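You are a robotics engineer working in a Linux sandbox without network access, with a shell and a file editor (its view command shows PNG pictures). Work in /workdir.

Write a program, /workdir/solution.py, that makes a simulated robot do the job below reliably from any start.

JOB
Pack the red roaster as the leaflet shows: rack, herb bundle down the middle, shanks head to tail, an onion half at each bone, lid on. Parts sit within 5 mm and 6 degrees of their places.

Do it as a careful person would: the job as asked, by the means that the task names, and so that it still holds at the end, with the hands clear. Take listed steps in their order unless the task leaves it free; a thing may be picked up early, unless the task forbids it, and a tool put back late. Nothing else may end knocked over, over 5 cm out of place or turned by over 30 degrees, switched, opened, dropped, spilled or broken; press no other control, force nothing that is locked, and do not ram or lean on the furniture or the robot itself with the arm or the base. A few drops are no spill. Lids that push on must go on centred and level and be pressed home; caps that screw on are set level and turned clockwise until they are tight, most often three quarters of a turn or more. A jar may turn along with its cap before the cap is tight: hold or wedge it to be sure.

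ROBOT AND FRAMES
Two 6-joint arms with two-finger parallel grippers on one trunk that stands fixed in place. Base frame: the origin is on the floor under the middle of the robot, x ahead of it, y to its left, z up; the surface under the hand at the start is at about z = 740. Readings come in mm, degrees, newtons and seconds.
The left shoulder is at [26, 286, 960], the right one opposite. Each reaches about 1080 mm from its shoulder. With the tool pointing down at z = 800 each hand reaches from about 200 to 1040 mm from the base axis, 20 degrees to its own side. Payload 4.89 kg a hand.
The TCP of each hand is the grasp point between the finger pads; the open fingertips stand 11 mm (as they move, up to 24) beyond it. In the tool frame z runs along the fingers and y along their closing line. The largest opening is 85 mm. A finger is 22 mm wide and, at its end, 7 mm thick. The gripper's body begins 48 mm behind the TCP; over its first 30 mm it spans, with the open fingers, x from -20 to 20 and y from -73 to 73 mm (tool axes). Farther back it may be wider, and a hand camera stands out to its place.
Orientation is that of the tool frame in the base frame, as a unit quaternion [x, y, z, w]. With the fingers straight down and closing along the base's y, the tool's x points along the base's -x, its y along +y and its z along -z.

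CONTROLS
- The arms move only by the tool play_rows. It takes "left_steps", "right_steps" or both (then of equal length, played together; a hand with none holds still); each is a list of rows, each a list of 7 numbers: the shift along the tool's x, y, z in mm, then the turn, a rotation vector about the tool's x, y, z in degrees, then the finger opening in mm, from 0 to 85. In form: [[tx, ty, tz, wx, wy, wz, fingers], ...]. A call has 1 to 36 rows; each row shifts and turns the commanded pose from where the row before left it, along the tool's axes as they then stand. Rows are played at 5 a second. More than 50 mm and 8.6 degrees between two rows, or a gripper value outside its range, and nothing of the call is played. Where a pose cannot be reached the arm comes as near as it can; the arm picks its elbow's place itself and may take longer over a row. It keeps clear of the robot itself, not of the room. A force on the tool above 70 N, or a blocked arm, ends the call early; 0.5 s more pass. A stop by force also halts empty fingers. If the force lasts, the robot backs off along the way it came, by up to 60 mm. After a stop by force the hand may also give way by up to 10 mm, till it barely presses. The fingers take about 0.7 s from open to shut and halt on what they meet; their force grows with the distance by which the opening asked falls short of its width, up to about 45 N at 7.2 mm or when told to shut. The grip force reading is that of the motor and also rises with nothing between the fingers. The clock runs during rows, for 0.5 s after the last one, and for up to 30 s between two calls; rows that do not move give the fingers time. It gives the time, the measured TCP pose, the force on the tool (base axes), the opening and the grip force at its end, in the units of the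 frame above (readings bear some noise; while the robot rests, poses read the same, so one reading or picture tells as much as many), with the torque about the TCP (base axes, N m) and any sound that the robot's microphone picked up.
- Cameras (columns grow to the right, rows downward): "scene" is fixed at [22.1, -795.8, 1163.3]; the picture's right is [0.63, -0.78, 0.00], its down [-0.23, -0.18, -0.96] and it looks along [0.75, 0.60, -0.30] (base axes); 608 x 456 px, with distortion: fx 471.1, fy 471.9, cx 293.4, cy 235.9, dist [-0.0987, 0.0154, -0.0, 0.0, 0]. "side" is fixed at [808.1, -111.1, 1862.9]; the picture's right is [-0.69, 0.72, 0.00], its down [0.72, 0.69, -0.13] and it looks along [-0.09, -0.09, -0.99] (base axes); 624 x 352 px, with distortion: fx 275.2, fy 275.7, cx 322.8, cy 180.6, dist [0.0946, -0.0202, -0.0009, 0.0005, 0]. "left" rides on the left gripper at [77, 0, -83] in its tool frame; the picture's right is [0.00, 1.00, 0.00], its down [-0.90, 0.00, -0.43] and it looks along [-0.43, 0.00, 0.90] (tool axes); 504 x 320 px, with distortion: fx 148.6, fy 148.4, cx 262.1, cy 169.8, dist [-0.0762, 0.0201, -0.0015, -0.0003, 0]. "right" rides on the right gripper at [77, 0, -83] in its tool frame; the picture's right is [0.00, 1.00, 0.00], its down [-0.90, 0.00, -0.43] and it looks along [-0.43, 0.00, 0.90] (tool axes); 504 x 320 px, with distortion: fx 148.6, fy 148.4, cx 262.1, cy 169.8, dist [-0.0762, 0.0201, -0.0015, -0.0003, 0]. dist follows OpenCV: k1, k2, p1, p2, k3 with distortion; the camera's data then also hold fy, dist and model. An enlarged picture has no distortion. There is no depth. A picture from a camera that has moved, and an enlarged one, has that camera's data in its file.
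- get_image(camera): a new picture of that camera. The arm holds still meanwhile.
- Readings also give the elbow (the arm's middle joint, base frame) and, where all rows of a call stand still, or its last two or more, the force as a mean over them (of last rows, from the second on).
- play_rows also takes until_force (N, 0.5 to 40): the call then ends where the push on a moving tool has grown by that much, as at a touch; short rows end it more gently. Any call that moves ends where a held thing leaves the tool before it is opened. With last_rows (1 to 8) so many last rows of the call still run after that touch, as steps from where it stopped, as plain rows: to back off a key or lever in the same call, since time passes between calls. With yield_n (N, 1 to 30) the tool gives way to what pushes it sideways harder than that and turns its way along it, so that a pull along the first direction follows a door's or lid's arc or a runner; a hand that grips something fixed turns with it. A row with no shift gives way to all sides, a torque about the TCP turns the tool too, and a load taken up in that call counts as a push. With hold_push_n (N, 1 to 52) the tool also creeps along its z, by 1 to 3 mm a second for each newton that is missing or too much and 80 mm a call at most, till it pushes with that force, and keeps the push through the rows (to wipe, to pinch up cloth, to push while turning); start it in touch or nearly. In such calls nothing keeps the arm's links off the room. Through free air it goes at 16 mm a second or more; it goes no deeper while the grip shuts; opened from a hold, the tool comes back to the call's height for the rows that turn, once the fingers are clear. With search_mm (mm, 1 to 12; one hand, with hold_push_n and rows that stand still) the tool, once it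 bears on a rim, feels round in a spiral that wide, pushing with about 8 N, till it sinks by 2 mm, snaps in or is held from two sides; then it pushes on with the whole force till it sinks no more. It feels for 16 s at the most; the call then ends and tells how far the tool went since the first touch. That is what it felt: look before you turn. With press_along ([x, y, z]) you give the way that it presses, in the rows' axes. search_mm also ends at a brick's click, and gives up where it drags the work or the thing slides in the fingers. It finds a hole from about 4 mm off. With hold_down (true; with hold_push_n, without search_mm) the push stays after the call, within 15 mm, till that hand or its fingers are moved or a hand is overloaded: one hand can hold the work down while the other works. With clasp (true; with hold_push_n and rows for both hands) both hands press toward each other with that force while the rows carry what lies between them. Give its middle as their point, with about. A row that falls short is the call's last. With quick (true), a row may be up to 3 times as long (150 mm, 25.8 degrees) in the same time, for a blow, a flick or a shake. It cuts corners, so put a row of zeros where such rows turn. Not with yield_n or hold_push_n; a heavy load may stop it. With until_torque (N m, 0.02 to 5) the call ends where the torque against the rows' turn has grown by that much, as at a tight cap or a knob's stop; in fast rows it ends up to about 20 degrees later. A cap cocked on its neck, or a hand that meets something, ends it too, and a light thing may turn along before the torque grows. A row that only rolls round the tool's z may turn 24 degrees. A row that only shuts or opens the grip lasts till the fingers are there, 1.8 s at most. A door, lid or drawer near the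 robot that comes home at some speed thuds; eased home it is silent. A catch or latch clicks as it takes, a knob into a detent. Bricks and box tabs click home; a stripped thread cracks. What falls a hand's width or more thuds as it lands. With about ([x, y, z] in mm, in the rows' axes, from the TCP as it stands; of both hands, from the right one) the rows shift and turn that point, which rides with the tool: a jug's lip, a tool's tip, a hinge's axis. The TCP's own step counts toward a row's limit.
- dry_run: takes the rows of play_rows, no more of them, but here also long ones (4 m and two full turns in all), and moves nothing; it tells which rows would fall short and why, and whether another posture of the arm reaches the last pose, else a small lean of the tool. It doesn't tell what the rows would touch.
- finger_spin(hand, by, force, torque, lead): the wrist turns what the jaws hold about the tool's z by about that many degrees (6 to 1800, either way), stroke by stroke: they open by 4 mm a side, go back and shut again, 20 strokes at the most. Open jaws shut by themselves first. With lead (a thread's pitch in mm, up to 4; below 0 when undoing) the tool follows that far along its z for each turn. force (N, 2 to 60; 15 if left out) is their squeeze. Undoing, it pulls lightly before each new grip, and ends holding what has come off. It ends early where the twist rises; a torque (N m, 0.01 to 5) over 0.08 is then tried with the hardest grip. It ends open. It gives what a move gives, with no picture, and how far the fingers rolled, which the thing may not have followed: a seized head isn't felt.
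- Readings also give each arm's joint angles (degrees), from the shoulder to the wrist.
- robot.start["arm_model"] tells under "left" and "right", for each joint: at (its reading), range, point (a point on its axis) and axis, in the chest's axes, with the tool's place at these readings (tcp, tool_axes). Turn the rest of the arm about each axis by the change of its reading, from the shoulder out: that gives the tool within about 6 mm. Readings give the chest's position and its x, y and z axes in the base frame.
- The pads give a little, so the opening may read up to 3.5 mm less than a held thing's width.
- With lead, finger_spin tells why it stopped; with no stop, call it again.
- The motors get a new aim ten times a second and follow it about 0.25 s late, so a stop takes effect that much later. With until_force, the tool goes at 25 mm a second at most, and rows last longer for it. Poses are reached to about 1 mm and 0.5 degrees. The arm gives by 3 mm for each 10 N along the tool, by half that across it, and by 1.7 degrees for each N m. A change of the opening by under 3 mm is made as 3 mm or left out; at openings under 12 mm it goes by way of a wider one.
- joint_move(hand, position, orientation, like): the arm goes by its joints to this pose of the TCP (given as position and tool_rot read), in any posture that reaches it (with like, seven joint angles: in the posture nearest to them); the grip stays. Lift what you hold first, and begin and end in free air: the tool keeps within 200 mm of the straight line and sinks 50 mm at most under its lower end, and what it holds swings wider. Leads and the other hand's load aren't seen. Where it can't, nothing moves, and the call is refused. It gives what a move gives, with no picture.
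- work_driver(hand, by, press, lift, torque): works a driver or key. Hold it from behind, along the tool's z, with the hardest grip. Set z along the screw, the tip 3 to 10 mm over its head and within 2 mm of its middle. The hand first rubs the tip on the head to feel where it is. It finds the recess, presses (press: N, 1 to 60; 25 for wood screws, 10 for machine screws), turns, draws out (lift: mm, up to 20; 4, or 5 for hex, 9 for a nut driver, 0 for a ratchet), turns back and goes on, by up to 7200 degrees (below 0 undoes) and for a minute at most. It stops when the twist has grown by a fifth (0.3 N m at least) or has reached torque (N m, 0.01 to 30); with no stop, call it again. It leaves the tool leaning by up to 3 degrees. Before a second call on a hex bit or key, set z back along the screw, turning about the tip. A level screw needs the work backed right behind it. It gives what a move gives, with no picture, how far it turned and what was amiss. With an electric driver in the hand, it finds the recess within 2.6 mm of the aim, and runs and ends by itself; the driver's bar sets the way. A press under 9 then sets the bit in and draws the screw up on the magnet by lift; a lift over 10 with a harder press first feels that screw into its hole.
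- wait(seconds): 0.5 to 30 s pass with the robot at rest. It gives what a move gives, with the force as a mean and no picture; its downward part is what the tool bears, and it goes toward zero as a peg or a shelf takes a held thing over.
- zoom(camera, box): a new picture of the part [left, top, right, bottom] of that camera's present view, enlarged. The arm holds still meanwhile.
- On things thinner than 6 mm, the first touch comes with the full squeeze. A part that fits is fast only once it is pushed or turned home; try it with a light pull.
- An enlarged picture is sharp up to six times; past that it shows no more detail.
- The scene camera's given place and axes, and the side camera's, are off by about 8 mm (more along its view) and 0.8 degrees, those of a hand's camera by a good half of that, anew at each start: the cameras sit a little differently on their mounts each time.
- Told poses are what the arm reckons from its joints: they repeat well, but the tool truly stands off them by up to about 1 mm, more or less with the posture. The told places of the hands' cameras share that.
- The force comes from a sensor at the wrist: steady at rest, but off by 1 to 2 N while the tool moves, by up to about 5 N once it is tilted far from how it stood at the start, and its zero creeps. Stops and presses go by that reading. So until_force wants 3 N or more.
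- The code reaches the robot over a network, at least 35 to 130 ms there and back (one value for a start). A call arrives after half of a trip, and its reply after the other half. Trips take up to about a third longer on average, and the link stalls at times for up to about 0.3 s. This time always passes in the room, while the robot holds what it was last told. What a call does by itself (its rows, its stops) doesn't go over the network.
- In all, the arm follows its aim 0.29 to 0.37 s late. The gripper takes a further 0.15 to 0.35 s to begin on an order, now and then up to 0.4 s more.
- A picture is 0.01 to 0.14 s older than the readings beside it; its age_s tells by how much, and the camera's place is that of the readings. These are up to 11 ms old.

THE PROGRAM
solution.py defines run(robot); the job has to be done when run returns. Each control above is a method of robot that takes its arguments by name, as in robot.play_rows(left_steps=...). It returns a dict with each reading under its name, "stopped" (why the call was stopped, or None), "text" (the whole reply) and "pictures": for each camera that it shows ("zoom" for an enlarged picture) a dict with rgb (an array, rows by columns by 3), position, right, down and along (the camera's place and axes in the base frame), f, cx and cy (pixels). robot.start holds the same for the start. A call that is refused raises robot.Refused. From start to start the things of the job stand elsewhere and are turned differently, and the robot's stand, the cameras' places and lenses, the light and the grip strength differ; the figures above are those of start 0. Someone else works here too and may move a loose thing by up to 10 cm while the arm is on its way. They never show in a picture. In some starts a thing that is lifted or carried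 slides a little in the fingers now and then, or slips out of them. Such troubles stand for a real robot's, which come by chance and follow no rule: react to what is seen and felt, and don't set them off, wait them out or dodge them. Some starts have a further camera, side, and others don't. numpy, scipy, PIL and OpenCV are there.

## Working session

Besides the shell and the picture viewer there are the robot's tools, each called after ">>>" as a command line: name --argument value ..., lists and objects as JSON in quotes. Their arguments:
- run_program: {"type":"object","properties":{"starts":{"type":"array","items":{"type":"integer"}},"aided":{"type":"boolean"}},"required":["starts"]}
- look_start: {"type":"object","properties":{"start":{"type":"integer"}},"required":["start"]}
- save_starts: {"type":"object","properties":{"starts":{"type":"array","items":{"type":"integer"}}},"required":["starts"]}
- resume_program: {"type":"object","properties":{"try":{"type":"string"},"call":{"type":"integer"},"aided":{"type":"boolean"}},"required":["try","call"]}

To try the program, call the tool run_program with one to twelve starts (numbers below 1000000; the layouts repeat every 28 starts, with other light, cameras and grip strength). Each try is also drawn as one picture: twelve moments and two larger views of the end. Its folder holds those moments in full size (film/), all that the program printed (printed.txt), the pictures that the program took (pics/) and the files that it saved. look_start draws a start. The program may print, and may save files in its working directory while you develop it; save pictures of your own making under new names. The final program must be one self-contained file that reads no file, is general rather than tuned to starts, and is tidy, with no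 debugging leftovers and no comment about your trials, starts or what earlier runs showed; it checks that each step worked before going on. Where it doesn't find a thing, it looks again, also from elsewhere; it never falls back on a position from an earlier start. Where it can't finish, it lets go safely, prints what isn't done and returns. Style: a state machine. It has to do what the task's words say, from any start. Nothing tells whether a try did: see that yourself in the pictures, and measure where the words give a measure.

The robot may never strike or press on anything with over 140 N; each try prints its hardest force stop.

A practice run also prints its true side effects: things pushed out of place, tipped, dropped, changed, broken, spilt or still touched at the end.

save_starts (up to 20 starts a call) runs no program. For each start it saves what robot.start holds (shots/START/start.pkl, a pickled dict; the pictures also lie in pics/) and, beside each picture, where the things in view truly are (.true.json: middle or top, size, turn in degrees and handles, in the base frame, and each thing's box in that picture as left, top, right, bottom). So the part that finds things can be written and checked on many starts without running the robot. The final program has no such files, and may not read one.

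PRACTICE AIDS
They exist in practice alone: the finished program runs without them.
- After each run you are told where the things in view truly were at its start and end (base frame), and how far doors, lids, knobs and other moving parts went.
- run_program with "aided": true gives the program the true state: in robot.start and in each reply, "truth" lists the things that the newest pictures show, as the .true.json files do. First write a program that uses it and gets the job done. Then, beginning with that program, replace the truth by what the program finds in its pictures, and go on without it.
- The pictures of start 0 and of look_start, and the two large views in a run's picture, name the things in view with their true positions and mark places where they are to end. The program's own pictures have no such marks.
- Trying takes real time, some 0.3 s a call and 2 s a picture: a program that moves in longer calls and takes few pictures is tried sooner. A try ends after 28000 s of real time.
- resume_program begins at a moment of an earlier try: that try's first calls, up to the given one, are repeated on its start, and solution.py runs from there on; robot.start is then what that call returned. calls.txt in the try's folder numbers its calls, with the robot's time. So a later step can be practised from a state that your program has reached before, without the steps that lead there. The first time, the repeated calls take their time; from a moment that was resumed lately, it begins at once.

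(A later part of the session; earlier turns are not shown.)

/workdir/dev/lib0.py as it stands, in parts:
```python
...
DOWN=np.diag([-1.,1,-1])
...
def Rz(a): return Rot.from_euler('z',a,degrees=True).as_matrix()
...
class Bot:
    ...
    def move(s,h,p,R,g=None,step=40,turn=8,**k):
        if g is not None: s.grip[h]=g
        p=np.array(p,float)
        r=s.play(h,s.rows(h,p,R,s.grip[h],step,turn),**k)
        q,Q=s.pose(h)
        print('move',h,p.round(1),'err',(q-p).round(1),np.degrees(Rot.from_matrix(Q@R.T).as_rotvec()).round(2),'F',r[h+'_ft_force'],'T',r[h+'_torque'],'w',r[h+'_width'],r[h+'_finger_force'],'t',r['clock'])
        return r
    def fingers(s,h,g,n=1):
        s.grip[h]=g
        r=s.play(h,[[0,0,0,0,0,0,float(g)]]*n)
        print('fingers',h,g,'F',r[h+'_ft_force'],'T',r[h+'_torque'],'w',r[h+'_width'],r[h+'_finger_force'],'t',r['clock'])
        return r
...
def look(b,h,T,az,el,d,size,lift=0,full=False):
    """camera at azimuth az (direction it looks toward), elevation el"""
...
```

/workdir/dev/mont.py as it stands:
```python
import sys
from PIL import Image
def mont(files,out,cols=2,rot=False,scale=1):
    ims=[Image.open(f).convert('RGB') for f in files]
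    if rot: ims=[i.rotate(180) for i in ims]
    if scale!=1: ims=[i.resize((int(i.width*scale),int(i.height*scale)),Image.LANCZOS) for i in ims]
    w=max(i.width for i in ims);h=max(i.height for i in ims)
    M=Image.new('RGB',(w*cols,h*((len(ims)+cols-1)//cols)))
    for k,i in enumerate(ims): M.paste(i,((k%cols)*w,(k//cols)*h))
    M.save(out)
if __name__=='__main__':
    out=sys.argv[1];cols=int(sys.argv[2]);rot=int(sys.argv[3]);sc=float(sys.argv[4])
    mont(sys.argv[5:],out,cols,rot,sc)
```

View /workdir/pics/m.png

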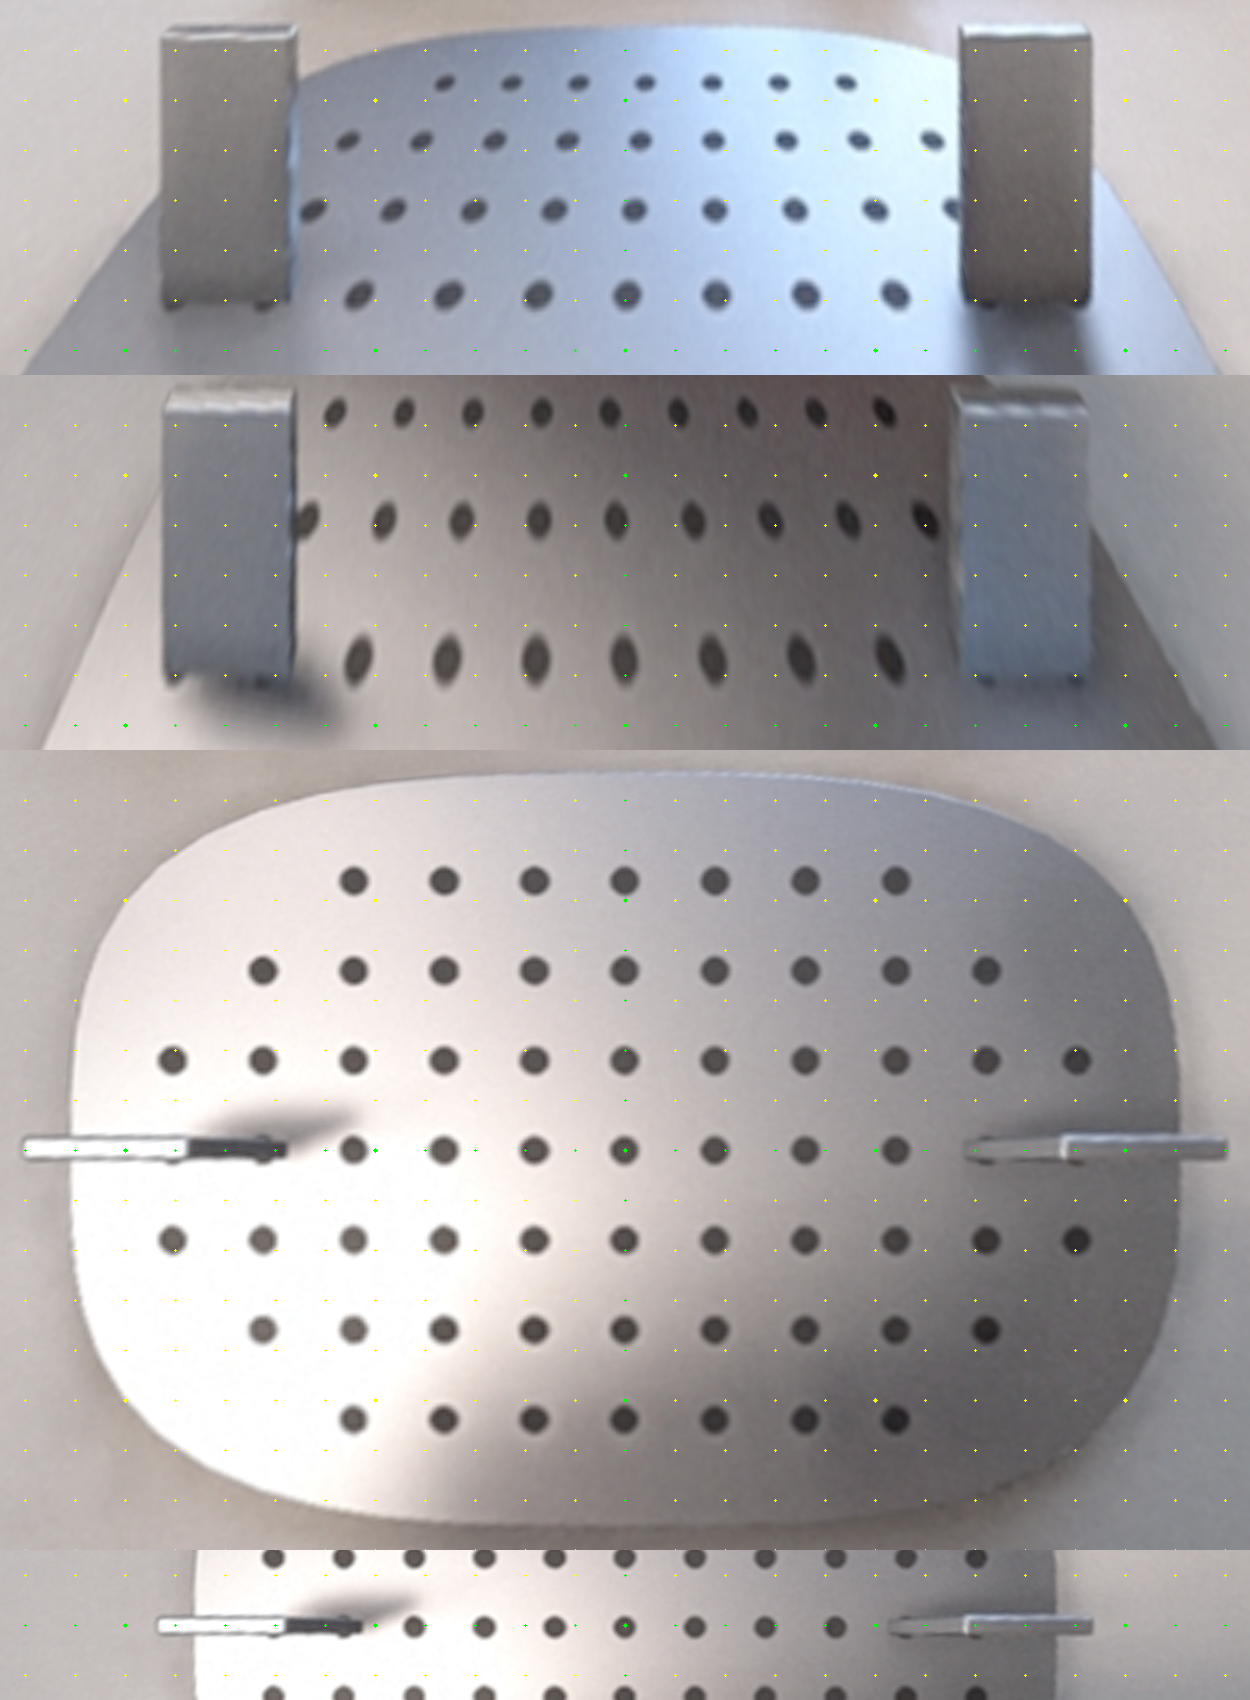

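View /workdir/pics/m2.png

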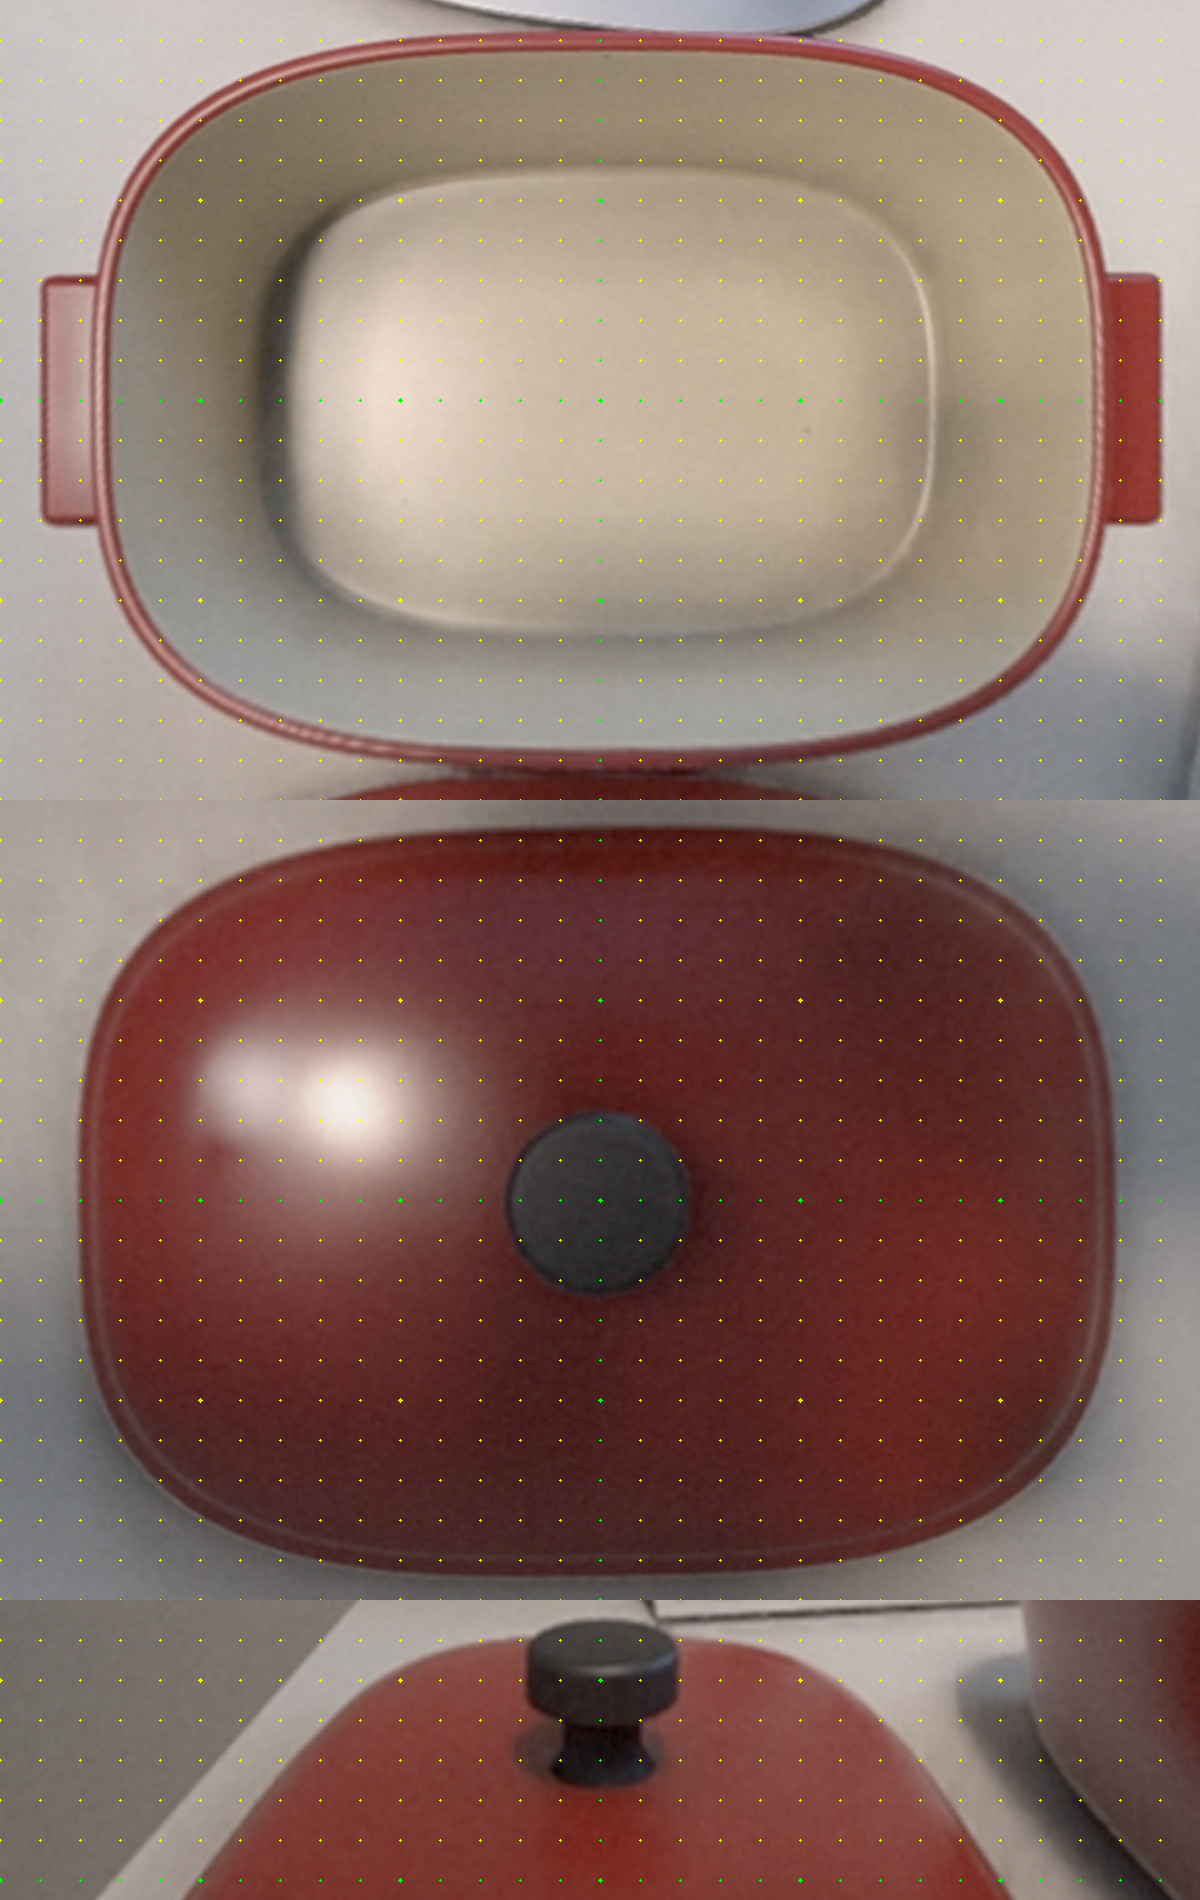

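```bash
cd /workdir; cat >> dev/lib0.py <<'E'
def show(robot,*names,cam='side'):
    g=robot.get_image(camera=cam)
    for t in g.get('truth',[]):
        if any(n in t['name'] for n in names): print('   TRUE',t['name'],t['centre'],t['yaw'],t['tilt'],t['foot_top_z'])
    return g
E
cat > dev/x3.py <<'E'
def run(robot):
    b=Bot(robot)
    b.move('left',[500,400,1030],DOWN)
    R=Rz(-5)@DOWN
    tab=np.array([750,-125,790])-Rz(-5)[:,0]*80
    b.move('right',tab+[0,0,80],R,g=40)
    robot.get_image(camera='right')
    b.move('right',tab,R,step=20)
    robot.get_image(camera='right')
    b.fingers('right',0)
    robot.get_image(camera='right')
    show(robot,'rack')
    b.move('right',tab+[0,0,30],R,step=10)
    print(robot.wait(seconds=1)['text'])
    show(robot,'rack')
    robot.get_image(camera='right')
    robot.zoom(camera='scene',box=[150,150,400,340])
    b.move('right',tab+[0,0,130],R,step=20)
    show(robot,'rack')
    R=Rz(2)@DOWN
    tab=np.array([752,-324,790])-Rz(2)[:,0]*80
    b.move('right',tab+[0,0,130],R,step=20)
    show(robot,'rack')
    robot.get_image(camera='right')
    robot.zoom(camera='scene',box=[200,130,450,330])
    b.move('right',tab+[0,0,30],R,step=15,until_force=5)
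    show(robot,'rack')
    r=b.move('right',tab+[0,0,-5],R,step=3,until_force=5)
    print(r['text'])
    show(robot,'rack')
    robot.get_image(camera='right')
    b.fingers('right',25)
    show(robot,'rack')
    b.move('right',tab+[0,0,150],R,step=20)
    b.fingers('right',85)
    look(b,'right',[752,-324,760],0,90,240,260,20)
    show(robot,'rack','roaster')
    # shank to the staging spot
    R=Rz(-1)@DOWN
    g=np.array([723-18,23,784.])
    b.move('right',g+[0,0,120],R,g=76)
    robot.get_image(camera='right')
    b.move('right',g,R,step=20,until_force=8)
    robot.get_image(camera='right')
    b.fingers('right',40)
    robot.get_image(camera='right')
    show(robot,'shank')
    b.move('right',g+[0,0,70],R,step=15)
    print(robot.wait(seconds=1)['text'])
    show(robot,'shank')
    robot.get_image(camera='right')
    robot.zoom(camera='scene',box=[130,150,330,300])
    g=np.array([750-18,-120,772.])
    b.move('right',g+[0,0,82],R,step=25)
    b.move('right',g+[0,0,10],R,step=20)
    b.move('right',g+[0,0,-5],R,step=2,until_force=3)
    show(robot,'shank')
    b.fingers('right',75)
    show(robot,'shank')
    b.move('right',g+[0,0,120],R,step=25)
    show(robot,'shank')
E
cat dev/lib0.py dev/x3.py > solution.py
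```

```text
(no output)
```

>>> run_program --starts '[0]' --aided true

```text
start 0: the program ran to its end; ended at 54 s after 52 calls; force stops 0; side effects: braise shank broken; picture: runs/007_start0/film.png
truly, at the start (base frame, mm): red roaster middle [752.0, -324.0, 784.0], turned -88.0 degrees; roasting rack middle [750.0, -125.0, 771.0], turned -95.0 degrees; seared lamb shank middle [724.0, 101.0, 778.0], turned -1.0 degrees; red onion half middle [834.0, 146.0, 763.0], turned 82.0 degrees; seared lamb shank middle [723.0, 23.0, 778.0], turned -1.0 degrees; red onion half middle [839.0, 13.0, 766.0], turned 86.0 degrees; herb bundle middle [970.0, 122.0, 761.0], turned 180.0 degrees; red roaster lid middle [753.0, -538.0, 770.0], turned -89.0 degrees; white prep board middle [815.0, 61.0, 746.0], turned -91.0 degrees
truly, at the end (base frame, mm): red roaster middle [752.0, -324.0, 784.0], turned -88.0 degrees; roasting rack middle [754.0, -324.0, 775.0], turned -88.0 degrees; seared lamb shank middle [724.0, 101.0, 778.0], turned -1.0 degrees; red onion half middle [834.0, 146.0, 763.0], turned 82.0 degrees; seared lamb shank middle [750.0, -120.0, 766.0], turned -1.0 degrees; red onion half middle [839.0, 13.0, 766.0], turned 86.0 degrees; herb bundle middle [970.0, 122.0, 761.0], turned 180.0 degrees; red roaster lid middle [753.0, -538.0, 770.0], turned -89.0 degrees; white prep board middle [815.0, 61.0, 746.0], turned -91.0 degrees; leaflet middle [1069.0, -321.0, 873.0], turned -99.0 degrees
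  0.    0.08] F [0.4, 0.4, 0.7] T [-0.06, 0.03, 0.03] w 75.9 0.1 t 39.4
fingers right 40 F [0.5, 0.5, 2.6] T [-0.09, 0.09, 0.02] w 46.5 29.1 t 41.7
   TRUE seared lamb shank [724.0, 101.0, 778.0] -1.0 0 [752.0, 804.0]
   TRUE seared lamb shank [723.0, 23.0, 778.0] -1.0 0 [752.0, 804.0]
move right [705.  23. 854.] err [-0.6  0.1 -0.6] [-0.11  0.    0.08] F [0.1, 0.4, -1.1] T [-0.05, -0.01, 0.01] w 46.5 28.1 t 43.5
clock: 45.1
left_position: [500.3, 400.2, 1029.4]
left_tool_rot: [0.0, 1.0, 0.0, 0.0]
left_ft_force: [-0.7, 0.8, -1.0]
left_mean force: [-0.4, 0.78, -1.13]
left_torque: [-0.12, -0.1, 0.01]
left_width: 85.1
left_finger_force: 0.0
left_joint angles: [-15.1, -7.7, 0.0, 113.9, 106.3, 90.0, -15.2]
left_elbow: [7.0, 398.0, 1381.1]
right_position: [704.5, 23.2, 853.5]
right_tool_rot: [0.008, 1.0, -0.001, 0.0]
right_ft_force: [-0.2, 0.4, -1.2]
right_mean force: [0.0, 0.46, -1.24]
right_torque: [-0.04, -0.04, 0.0]
right_width: 46.5
right_finger_force: 27.6
right_joint angles: [24.7, 47.0, 0.0, 66.2, 113.2, 90.1, 25.6]
right_elbow: [338.9, -283.9, 1249.9]
chest position: [-0.1, -0.1, 959.9]
chest axes: [[1.0, 0.0, 0.0], [0.0, 1.0, 0.0], [0.0, 0.0, 1.0]]
   TRUE seared lamb shank [724.0, 101.0, 778.0] -1.0 0 [752.0, 804.0]
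   TRUE seared lamb shank [722.0, 23.0, 847.0] -1.0 0 [821.0, 873.0]
move right [ 732. -120.  854.] err [-0.4 -0.8  0.3] [-0.   -0.23  0.08] F [-0.2, 0.4, -1.2] T [-0.05, -0.03, 0.02] w 46.5 28.1 t 47.2
move right [ 732. -120.  782.] err [-0.2  0.5 -0.5] [-0.   -0.11  0.08] F [0.6, 0.5, -0.7] T [-0.04, 0.07, 0.03] w 46.5 27.6 t 48.7
STOP stopped in row 8 (right hand): the force on the tool changed by as much as was asked; the commanded pose now lies on the row's line, as far along as the tool got
move right [ 732. -120.  767.] err [0.  0.5 5.8] [-0.   -0.11  0.08] F [0.4, 0.4, 0.6] T [-0.04, 0.04, 0.03] w 46.5 28.2 t 50.8
   TRUE seared lamb shank [724.0, 101.0, 778.0] -1.0 0 [752.0, 804.0]
   TRUE seared lamb shank [750.0, -120.0, 766.0] -1.0 0 [740.0, 792.0]
fingers right 75 F [0.3, 0.4, 0.5] T [-0.03, 0.03, 0.03] w 75.6 0.0 t 52.2
   TRUE seared lamb shank [724.0, 101.0, 778.0] -1.0 0 [752.0, 804.0]
   TRUE seared lamb shank [750.0, -120.0, 766.0] -1.0 0 [740.0, 792.0]
move right [ 732. -120.  892.] err [ 0.9 -0.3  0.1] [ 0.12  0.46 -0.38] F [0.0, 0.5, -0.1] T [-0.05, 0.01, 0.01] w 75.6 0.0 t 53.9
   TRUE seared lamb shank [724.0, 101.0, 778.0] -1.0 0 [752.0, 804.0]
   TRUE seared lamb shank [750.0, -120.0, 766.0] -1.0 0 [740.0, 792.0]
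```

```bash
cd /workdir; grep -v "^left_\|^chest\|joint angles\|elbow" runs/007_start0/printed.txt | head -75; cd runs/007_start0/pics; ls *.png | tr '\n' ' ';  python3 /workdir/dev/mont.py /workdir/pics/m.png 3 0 1 $(ls *zoom.png *right.png| tail -n +2)
```

```text
move left [ 500.  400. 1030.] err [ 0.1  0.5 -0.4] [-0.23 -0.11 -0.11] F [-0.4, -0.3, -0.6] T [0.05, -0.06, 0.02] w 85.1 0.1 t 2.1
move right [ 670.3 -118.   870. ] err [-0.4  0.  -0.1] [0.01 0.23 0.19] F [0.0, 0.1, 0.7] T [0.02, 0.02, 0.0] w 40.0 0.0 t 4.6
move right [ 670.3 -118.   790. ] err [ 0.2 -0.6 -1.1] [-0.13 -0.45 -0.27] F [0.0, 0.2, 0.4] T [0.0, -0.01, 0.01] w 40.0 0.2 t 6.2
fingers right 0 F [-0.1, 0.6, 0.3] T [-0.1, 0.02, 0.0] w 3.9 41.8 t 7.8
   TRUE roasting rack [750.0, -126.0, 771.0] -95.0 0 [740.0, 802.0]
move right [ 670.3 -118.   820. ] err [0.9 0.6 0. ] [-0.1   0.35  0.07] F [-0.1, 0.4, -2.2] T [0.0, 0.18, -0.02] w 3.9 41.5 t 9.4
clock: 10.9
right_position: [671.1, -117.6, 819.1]
right_tool_rot: [0.043, 0.999, -0.001, -0.003]
right_ft_force: [0.3, 0.2, -2.1]
right_mean force: [-0.01, 0.45, -2.25]
right_torque: [0.02, 0.24, -0.01]
right_width: 3.9
right_finger_force: 41.7
   TRUE roasting rack [751.0, -124.0, 799.0] -95.0 1 [767.0, 832.0]
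move right [ 670.3 -118.   920. ] err [-0.8 -0.2 -0.3] [-0.11  0.    0.07] F [0.3, 0.4, -2.6] T [-0.05, 0.22, -0.01] w 3.9 41.6 t 13.0
   TRUE roasting rack [749.0, -125.0, 900.0] -95.0 0 [869.0, 932.0]
move right [ 672.  -326.8  920. ] err [ 0.4 -0.5 -0.8] [ 0.   -0.11 -0.17] F [0.5, 0.3, -2.2] T [-0.02, 0.26, 0.03] w 3.9 41.8 t 15.9
   TRUE roasting rack [753.0, -325.0, 900.0] -88.0 0 [868.0, 932.0]
move right [ 672.  -326.8  820. ] err [-0.8  0.8 -0.6] [ 0.35 -0.11  0.29] F [0.0, 0.3, -1.3] T [-0.04, 0.17, 0.02] w 3.9 41.8 t 20.8
   TRUE roasting rack [751.0, -322.0, 800.0] -88.0 1 [768.0, 832.0]
STOP stopped in row 12 (right hand): the force on the tool changed by as much as was asked; the commanded pose now lies on the row's line, as far along as the tool got
move right [ 672.  -326.8  785. ] err [ 1.4 -0.2  9.3] [ 0.01 -0.34 -0.17] F [0.1, 0.6, -1.4] T [-0.06, 0.09, 0.03] w 3.9 41.2 t 23.8
clock: 23.8
right_position: [673.4, -327.0, 794.3]
right_tool_rot: [-0.016, 1.0, 0.0, 0.003]
right_ft_force: [0.1, 0.6, -1.4]
right_torque: [-0.06, 0.09, 0.03]
right_width: 3.9
right_finger_force: 41.2
right joints allow a turn about the tool's z of: [180.0, -170.0]
stopped in row 12 (right hand): the force on the tool changed by as much as was asked; the commanded pose now lies on the row's line, as far along as the tool got
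   TRUE roasting rack [753.0, -324.0, 775.0] -88.0 0 [744.0, 806.0]
fingers right 25 F [-0.1, 0.6, 0.2] T [-0.07, -0.02, 0.02] w 24.9 0.1 t 25.2
   TRUE roasting rack [754.0, -324.0, 775.0] -88.0 0 [744.0, 806.0]
move right [ 672.  -326.8  940. ] err [ 0.3 -1.1 -0.1] [ 0.35 -0.22  0.29] F [0.0, 0.7, -0.6] T [-0.09, -0.02, -0.01] w 24.9 0.2 t 27.6
fingers right 85 F [-0.1, 0.4, -0.4] T [-0.05, -0.05, 0.01] w 84.8 0.1 t 29.3
move right [ 820.7 -324.   910. ] err [-0.2 -0.8 -0.9] [ 0.11  0.37 -0.12] F [-0.2, 0.4, 0.0] T [-0.06, -0.04, 0.03] w 84.8 0.0 t 31.0
   TRUE red roaster [752.0, -324.0, 784.0] -88.0 0 [740.0, 828.0]
   TRUE roasting rack [754.0, -324.0, 775.0] -88.0 0 [744.0, 806.0]
   TRUE red roaster lid [753.0, -538.0, 770.0] -89.0 0 [740.0, 800.0]
move right [705.  23. 904.] err [ 0.5  0.  -0.2] [ 0.    0.11 -0.26] F [0.5, 0.0, 0.1] T [0.04, 0.06, 0.01] w 75.9 0.0 t 33.8
move right [705.  23. 784.] err [ 1.  -0.3 -0.3] [-0.23  0.    0.08] F [0.4, 0.4, 0.7] T [-0.06, 0.03, 0.03] w 75.9 0.1 t 39.4
fingers right 40 F [0.5, 0.5, 2.6] T [-0.09, 0.09, 0.02] w 46.5 29.1 t 41.7
   TRUE seared lamb shank [724.0, 101.0, 778.0] -1.0 0 [752.0, 804.0]
   TRUE seared lamb shank [723.0, 23.0, 778.0] -1.0 0 [752.0, 804.0]
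move right [705.  23. 854.] err [-0.6  0.1 -0.6] [-0.11  0.    0.08] F [0.1, 0.4, -1.1] T [-0.05, -0.01, 0.01] w 46.5 28.1 t 43.5
clock: 45.1
right_position: [704.5, 23.2, 853.5]
right_tool_rot: [0.008, 1.0, -0.001, 0.0]
right_ft_force: [-0.2, 0.4, -1.2]
right_mean force: [0.0, 0.46, -1.24]
right_torque: [-0.04, -0.04, 0.0]
right_width: 46.5
right_finger_force: 27.6
   TRUE seared lamb shank [724.0, 101.0, 778.0] -1.0 0 [752.0, 804.0]
   TRUE seared lamb shank [722.0, 23.0, 847.0] -1.0 0 [821.0, 873.0]
move right [ 732. -120.  854.] err [-0.4 -0.8  0.3] [-0.   -0.23  0.08] F [-0.2, 0.4, -1.2] T [-0.05, -0.03, 0.02] w 46.5 28.1 t 47.2
move right [ 732. -120.  782.] err [-0.2  0.5 -0.5] [-0.   -0.11  0.08] F [0.6, 0.5, -0.7] T [-0.04, 0.07, 0.03] w 46.5 27.6 t 48.7
STOP stopped in row 8 (right hand): the force on the tool changed by as much as was asked; the commanded pose now lies on the row's line, as far along as the tool got
move right [ 732. -120.  767.] err [0.  0.5 5.8] [-0.   -0.11  0.08] F [0.4, 0.4, 0.6] T [-0.04, 0.04, 0.03] w 46.5 28.2 t 50.8
   TRUE seared lamb shank [724.0, 101.0, 778.0] -1.0 0 [752.0, 804.0]
   TRUE seared lamb shank [750.0, -120.0, 766.0] -1.0 0 [740.0, 792.0]
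fingers right 75 F [0.3, 0.4, 0.5] T [-0.03, 0.03, 0.03] w 75.6 0.0 t 52.2
   TRUE seared lamb shank [724.0, 101.0, 778.0] -1.0 0 [752.0, 804.0]
   TRUE seared lamb shank [750.0, -120.0, 766.0] -1.0 0 [740.0, 792.0]
move right [ 732. -120.  892.] err [ 0.9 -0.3  0.1] [ 0.12  0.46 -0.38] F [0.0, 0.5, -0.1] T [-0.05, 0.01, 0.01] w 75.6 0.0 t 53.9
   TRUE seared lamb shank [724.0, 101.0, 778.0] -1.0 0 [752.0, 804.0]
   TRUE seared lamb shank [750.0, -120.0, 766.0] -1.0 0 [740.0, 792.0]
000_left.png 000_right.png 000_scene.png 000_side.png 003_right.png 006_right.png 008_right.png 009_side.png 012_side.png 013_right.png 014_zoom.png 017_side.png 019_side.png 020_right.png 021_zoom.png 024_side.png 026_side.png 027_right.png 029_side.png 035_zoom.png 036_side.png 039_right.png 042_right.png 044_right.png 045_side.png 049_side.png 050_right.png 051_zoom.png 056_side.png 058_side.png 060_side.png 
```

View /workdir/pics/m.png

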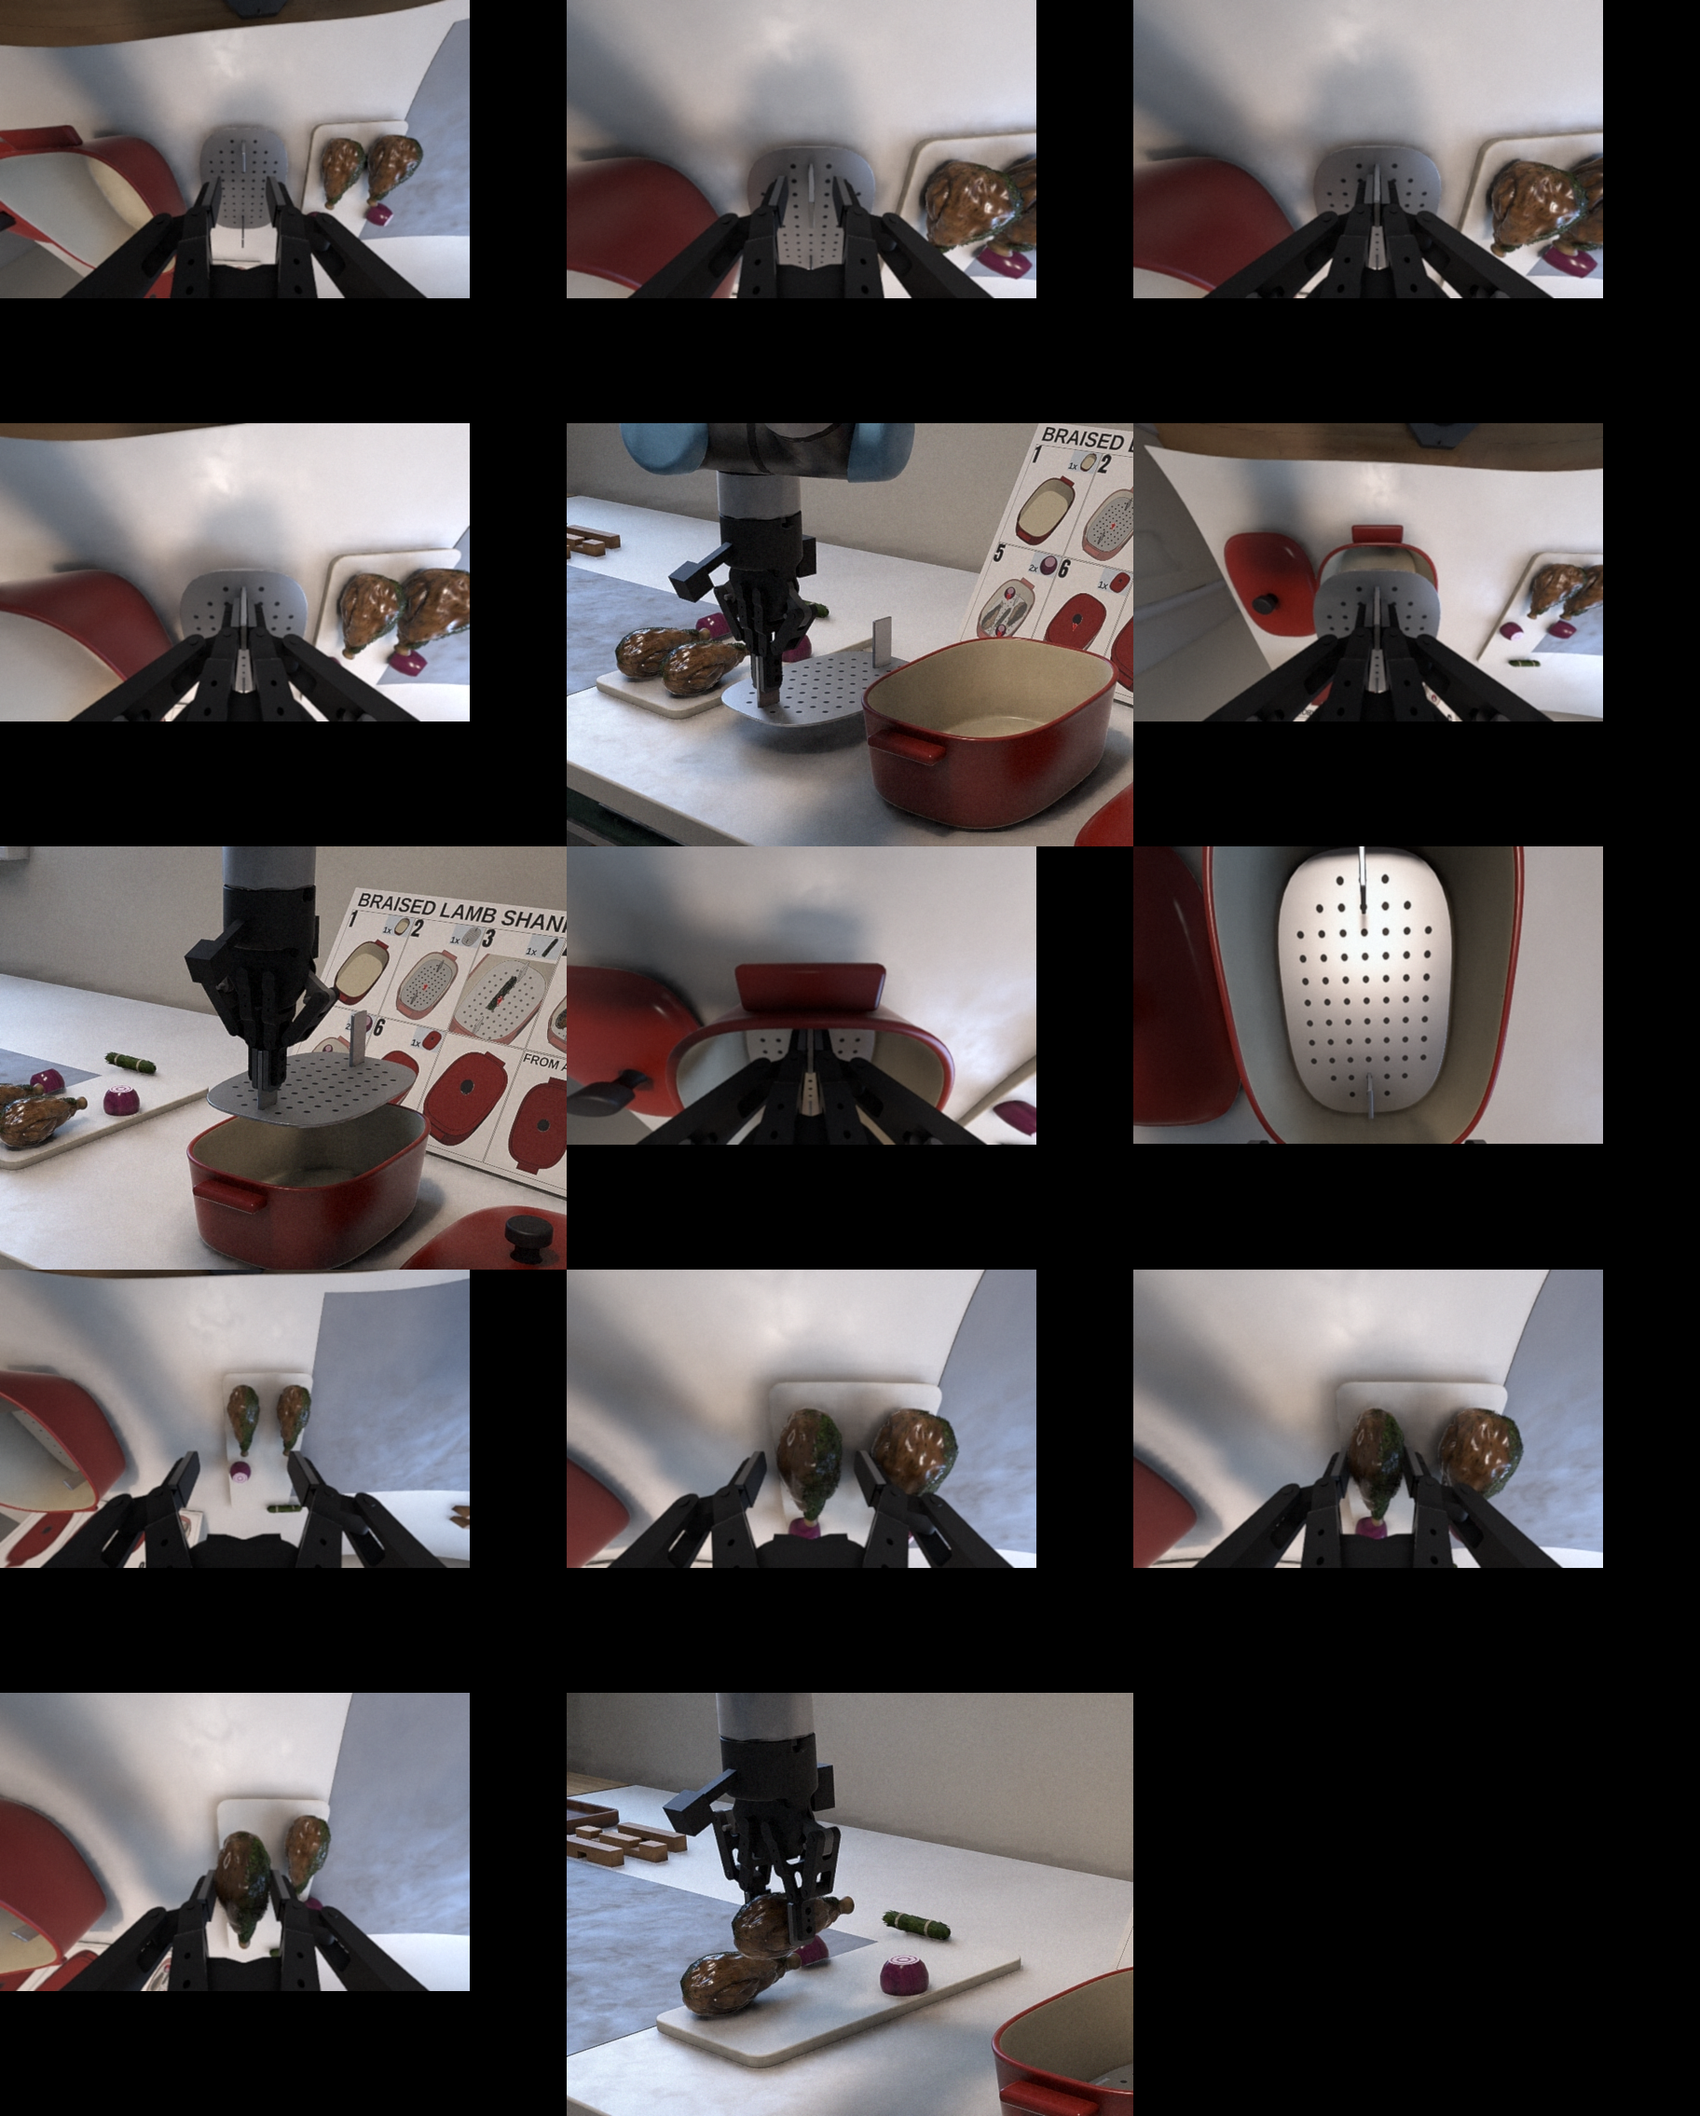

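```bash
cd /workdir; cat > dev/x4.py <<'E'
def run(robot):
    b=Bot(robot)
    b.move('right',[550,-450,1050],DOWN)
    T=[750,-125,750]
    for az,el,d,lift in [(0,65,230,10),(-45,45,230,10),(-90,45,230,10),(-90,75,230,15),(-135,65,230,10),(-45,80,230,15),(0,40,230,10),(40,60,230,10)]:
        look(b,'left',T,az,el,d,230,lift)
    R=Rz(-1)@DOWN
    g=np.array([724-20,101,786.])
    b.move('left',g+[0,0,120],R,g=72)
    b.move('left',g,R,step=20)
    for w in (60,56.9,53.8,50.7):
        r=b.fingers('left',w,2)
        print([robot.wait(seconds=0.5)['left_finger_force'] for i in range(3)])
        if r['left_finger_force']>4: break
    b.move('left',g+[0,0,40],R,step=10)
    show(robot,'shank')
    g=np.array([720-20,400,774.])
    b.move('left',g+[0,0,52],R,step=25)
    show(robot,'shank')
    b.move('left',g+[0,0,0],R,step=8)
    b.fingers('left',85)
    b.move('left',g+[0,0,120],R,step=25)
    show(robot,'shank')
    T=[720,400,766]
    for az in (0,-30,-60,-90,-120,-150): look(b,'left',T,az,30 if az%60==0 else 55,220,140,8)
    for az in (-150,-120,-90,-60,-30,0,30,60,90,120,150): look(b,'left',T,az,14 if az%60 else (60 if az%120 else 85),220,140,8)
    for az in (150,120,90,60,30,0): look(b,'left',T,az,30 if az%60==0 else 55,220,140,8)
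    look(b,'left',T,0,14,220,140,8)
    b.move('left',[650,400,900],DOWN)
E
cat dev/lib0.py dev/x4.py > solution.py
```

```text
(no output)
```

>>> run_program --starts '[0]' --aided true

```text
start 0: the program ran to its end; ended at 105 s after 124 calls; force stops 0; side effects: none; picture: runs/008_start0/film.png
truly, at the start (base frame, mm): red roaster middle [752.0, -324.0, 784.0], turned -88.0 degrees; roasting rack middle [750.0, -125.0, 771.0], turned -95.0 degrees; seared lamb shank middle [724.0, 101.0, 778.0], turned -1.0 degrees; red onion half middle [834.0, 146.0, 763.0], turned 82.0 degrees; seared lamb shank middle [723.0, 23.0, 778.0], turned -1.0 degrees; red onion half middle [839.0, 13.0, 766.0], turned 86.0 degrees; herb bundle middle [970.0, 122.0, 761.0], turned 180.0 degrees; red roaster lid middle [753.0, -538.0, 770.0], turned -89.0 degrees; white prep board middle [815.0, 61.0, 746.0], turned -91.0 degrees
truly, at the end (base frame, mm): red roaster middle [752.0, -324.0, 784.0], turned -88.0 degrees; roasting rack middle [750.0, -125.0, 771.0], turned -95.0 degrees; seared lamb shank middle [721.0, 400.0, 767.0], turned -1.0 degrees; red onion half middle [834.0, 146.0, 763.0], turned 82.0 degrees; seared lamb shank middle [723.0, 23.0, 778.0], turned -1.0 degrees; red onion half middle [839.0, 13.0, 766.0], turned 86.0 degrees; herb bundle middle [970.0, 122.0, 761.0], turned 180.0 degrees; red roaster lid middle [753.0, -538.0, 770.0], turned -89.0 degrees; white prep board middle [815.0, 61.0, 746.0], turned -91.0 degrees
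F [0.5, -0.8, -0.5] T [0.11, 0.06, 0.03] w 85.1 0.0 t 67.3
move left [720.  502.5 841.6] err [ 0.8  0.  -0.3] [ 0.21 -0.03  0.11] F [-0.8, -3.3, 0.3] T [0.27, -0.02, 0.17] w 85.1 0.0 t 70.1
move left [711.6 414.6 892.2] err [-0.3  0.   0.3] [-0.13 -0.12  0.01] F [0.3, 0.9, 0.3] T [-0.11, 0.06, 0.0] w 85.1 0.1 t 72.3
move left [631.3 451.2 841.6] err [-0.3  0.2  1.2] [ 0.38  0.14 -0.25] F [-0.8, -4.2, 3.2] T [0.51, 0.31, 0.57] w 85.1 0.0 t 74.5
move left [758.1 400.  887.5] err [-0.5  0.1 -1.1] [-0.08 -0.19  0.35] F [0.7, -1.0, -1.5] T [0.12, 0.15, -0.04] w 85.1 0.0 t 77.3
move left [631.3 348.8 841.6] err [-0.4  0.7  1. ] [-0.11  0.01 -0.16] F [2.2, -5.9, 4.9] T [0.13, 0.68, 0.78] w 85.1 0.1 t 80.2
move left [711.6 385.4 892.2] err [ 0.8 -0.1 -1.7] [0.   0.33 0.02] F [1.0, -0.9, -0.1] T [0.11, 0.15, 0.04] w 85.1 0.1 t 82.5
move left [720.  297.5 841.6] err [ 0.  -0.1  1. ] [ 0.26 -0.14 -0.08] F [4.4, -6.1, 3.2] T [0.0, 0.35, 0.51] w 85.1 0.1 t 84.8
move left [701.  433.  887.5] err [-0.2  0.6 -0.1] [-0.23  0.01  0.1 ] F [-0.2, 0.0, -0.3] T [0.01, -0.03, 0.03] w 85.1 0.1 t 87.6
DRY 150 14 left hand would fall short: row 9, 10 (row 9: the arm is stretched; short by 11.0 mm and 6.0 degrees; no clear posture reaches the last pose from here; it does with the tool turned by [-1.0, -24.0, -18.0] degrees about the base axes)
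move left [808.7 348.8 841.6] err [-18.5  14.6   8. ] [-8.92 -8.99 -4.9 ] F [3.5, -3.7, -1.8] T [0.42, 0.51, -0.16] w 85.1 0.1 t 90.4
move left [744.  386.1 890.3] err [-0.3  0.3 -0.5] [0.06 0.17 0.47] F [0.9, -0.4, -1.9] T [0.07, 0.18, -0.02] w 85.1 0.1 t 92.2
move left [758.8 332.7 866.9] err [-0.6 -0.6 -0.2] [-0.12 -0.18 -0.26] F [3.8, -3.1, 0.3] T [0.25, 0.39, 0.14] w 85.1 0.1 t 94.1
move left [720.  372.2 890.3] err [-0.4 -0.2  0.7] [ 0.29 -0.23 -0.12] F [1.7, -1.4, 0.5] T [0.17, 0.19, 0.07] w 85.1 0.0 t 96.0
move left [681.2 332.7 866.9] err [ 0.  -0.1  0.2] [-0.32  0.02  0.33] F [2.5, -3.5, 3.0] T [0.1, 0.43, 0.37] w 85.1 0.1 t 97.8
move left [696.  386.1 890.3] err [ 0.2 -0.   0.3] [ 0.18  0.07 -0.07] F [-0.5, -1.7, 0.0] T [0.23, -0.07, 0.07] w 85.1 0.1 t 99.6
move left [642.3 400.  866.9] err [-0.  -0.1 -0.5] [-0.11  0.07 -0.04] F [0.1, -2.8, 2.2] T [0.3, 0.24, 0.31] w 85.1 0.1 t 101.6
move left [617.5 400.  841.6] err [ 0.4  0.5 -0.1] [0.2  0.37 0.11] F [0.1, -4.7, 4.8] T [0.36, 0.6, 0.63] w 85.1 0.1 t 102.8
move left [650. 400. 900.] err [-0.8  0.1 -0.1] [-0.23 -0.46  0.11] F [0.1, 0.0, -0.9] T [-0.01, 0.01, 0.0] w 85.1 0.0 t 105.2
```

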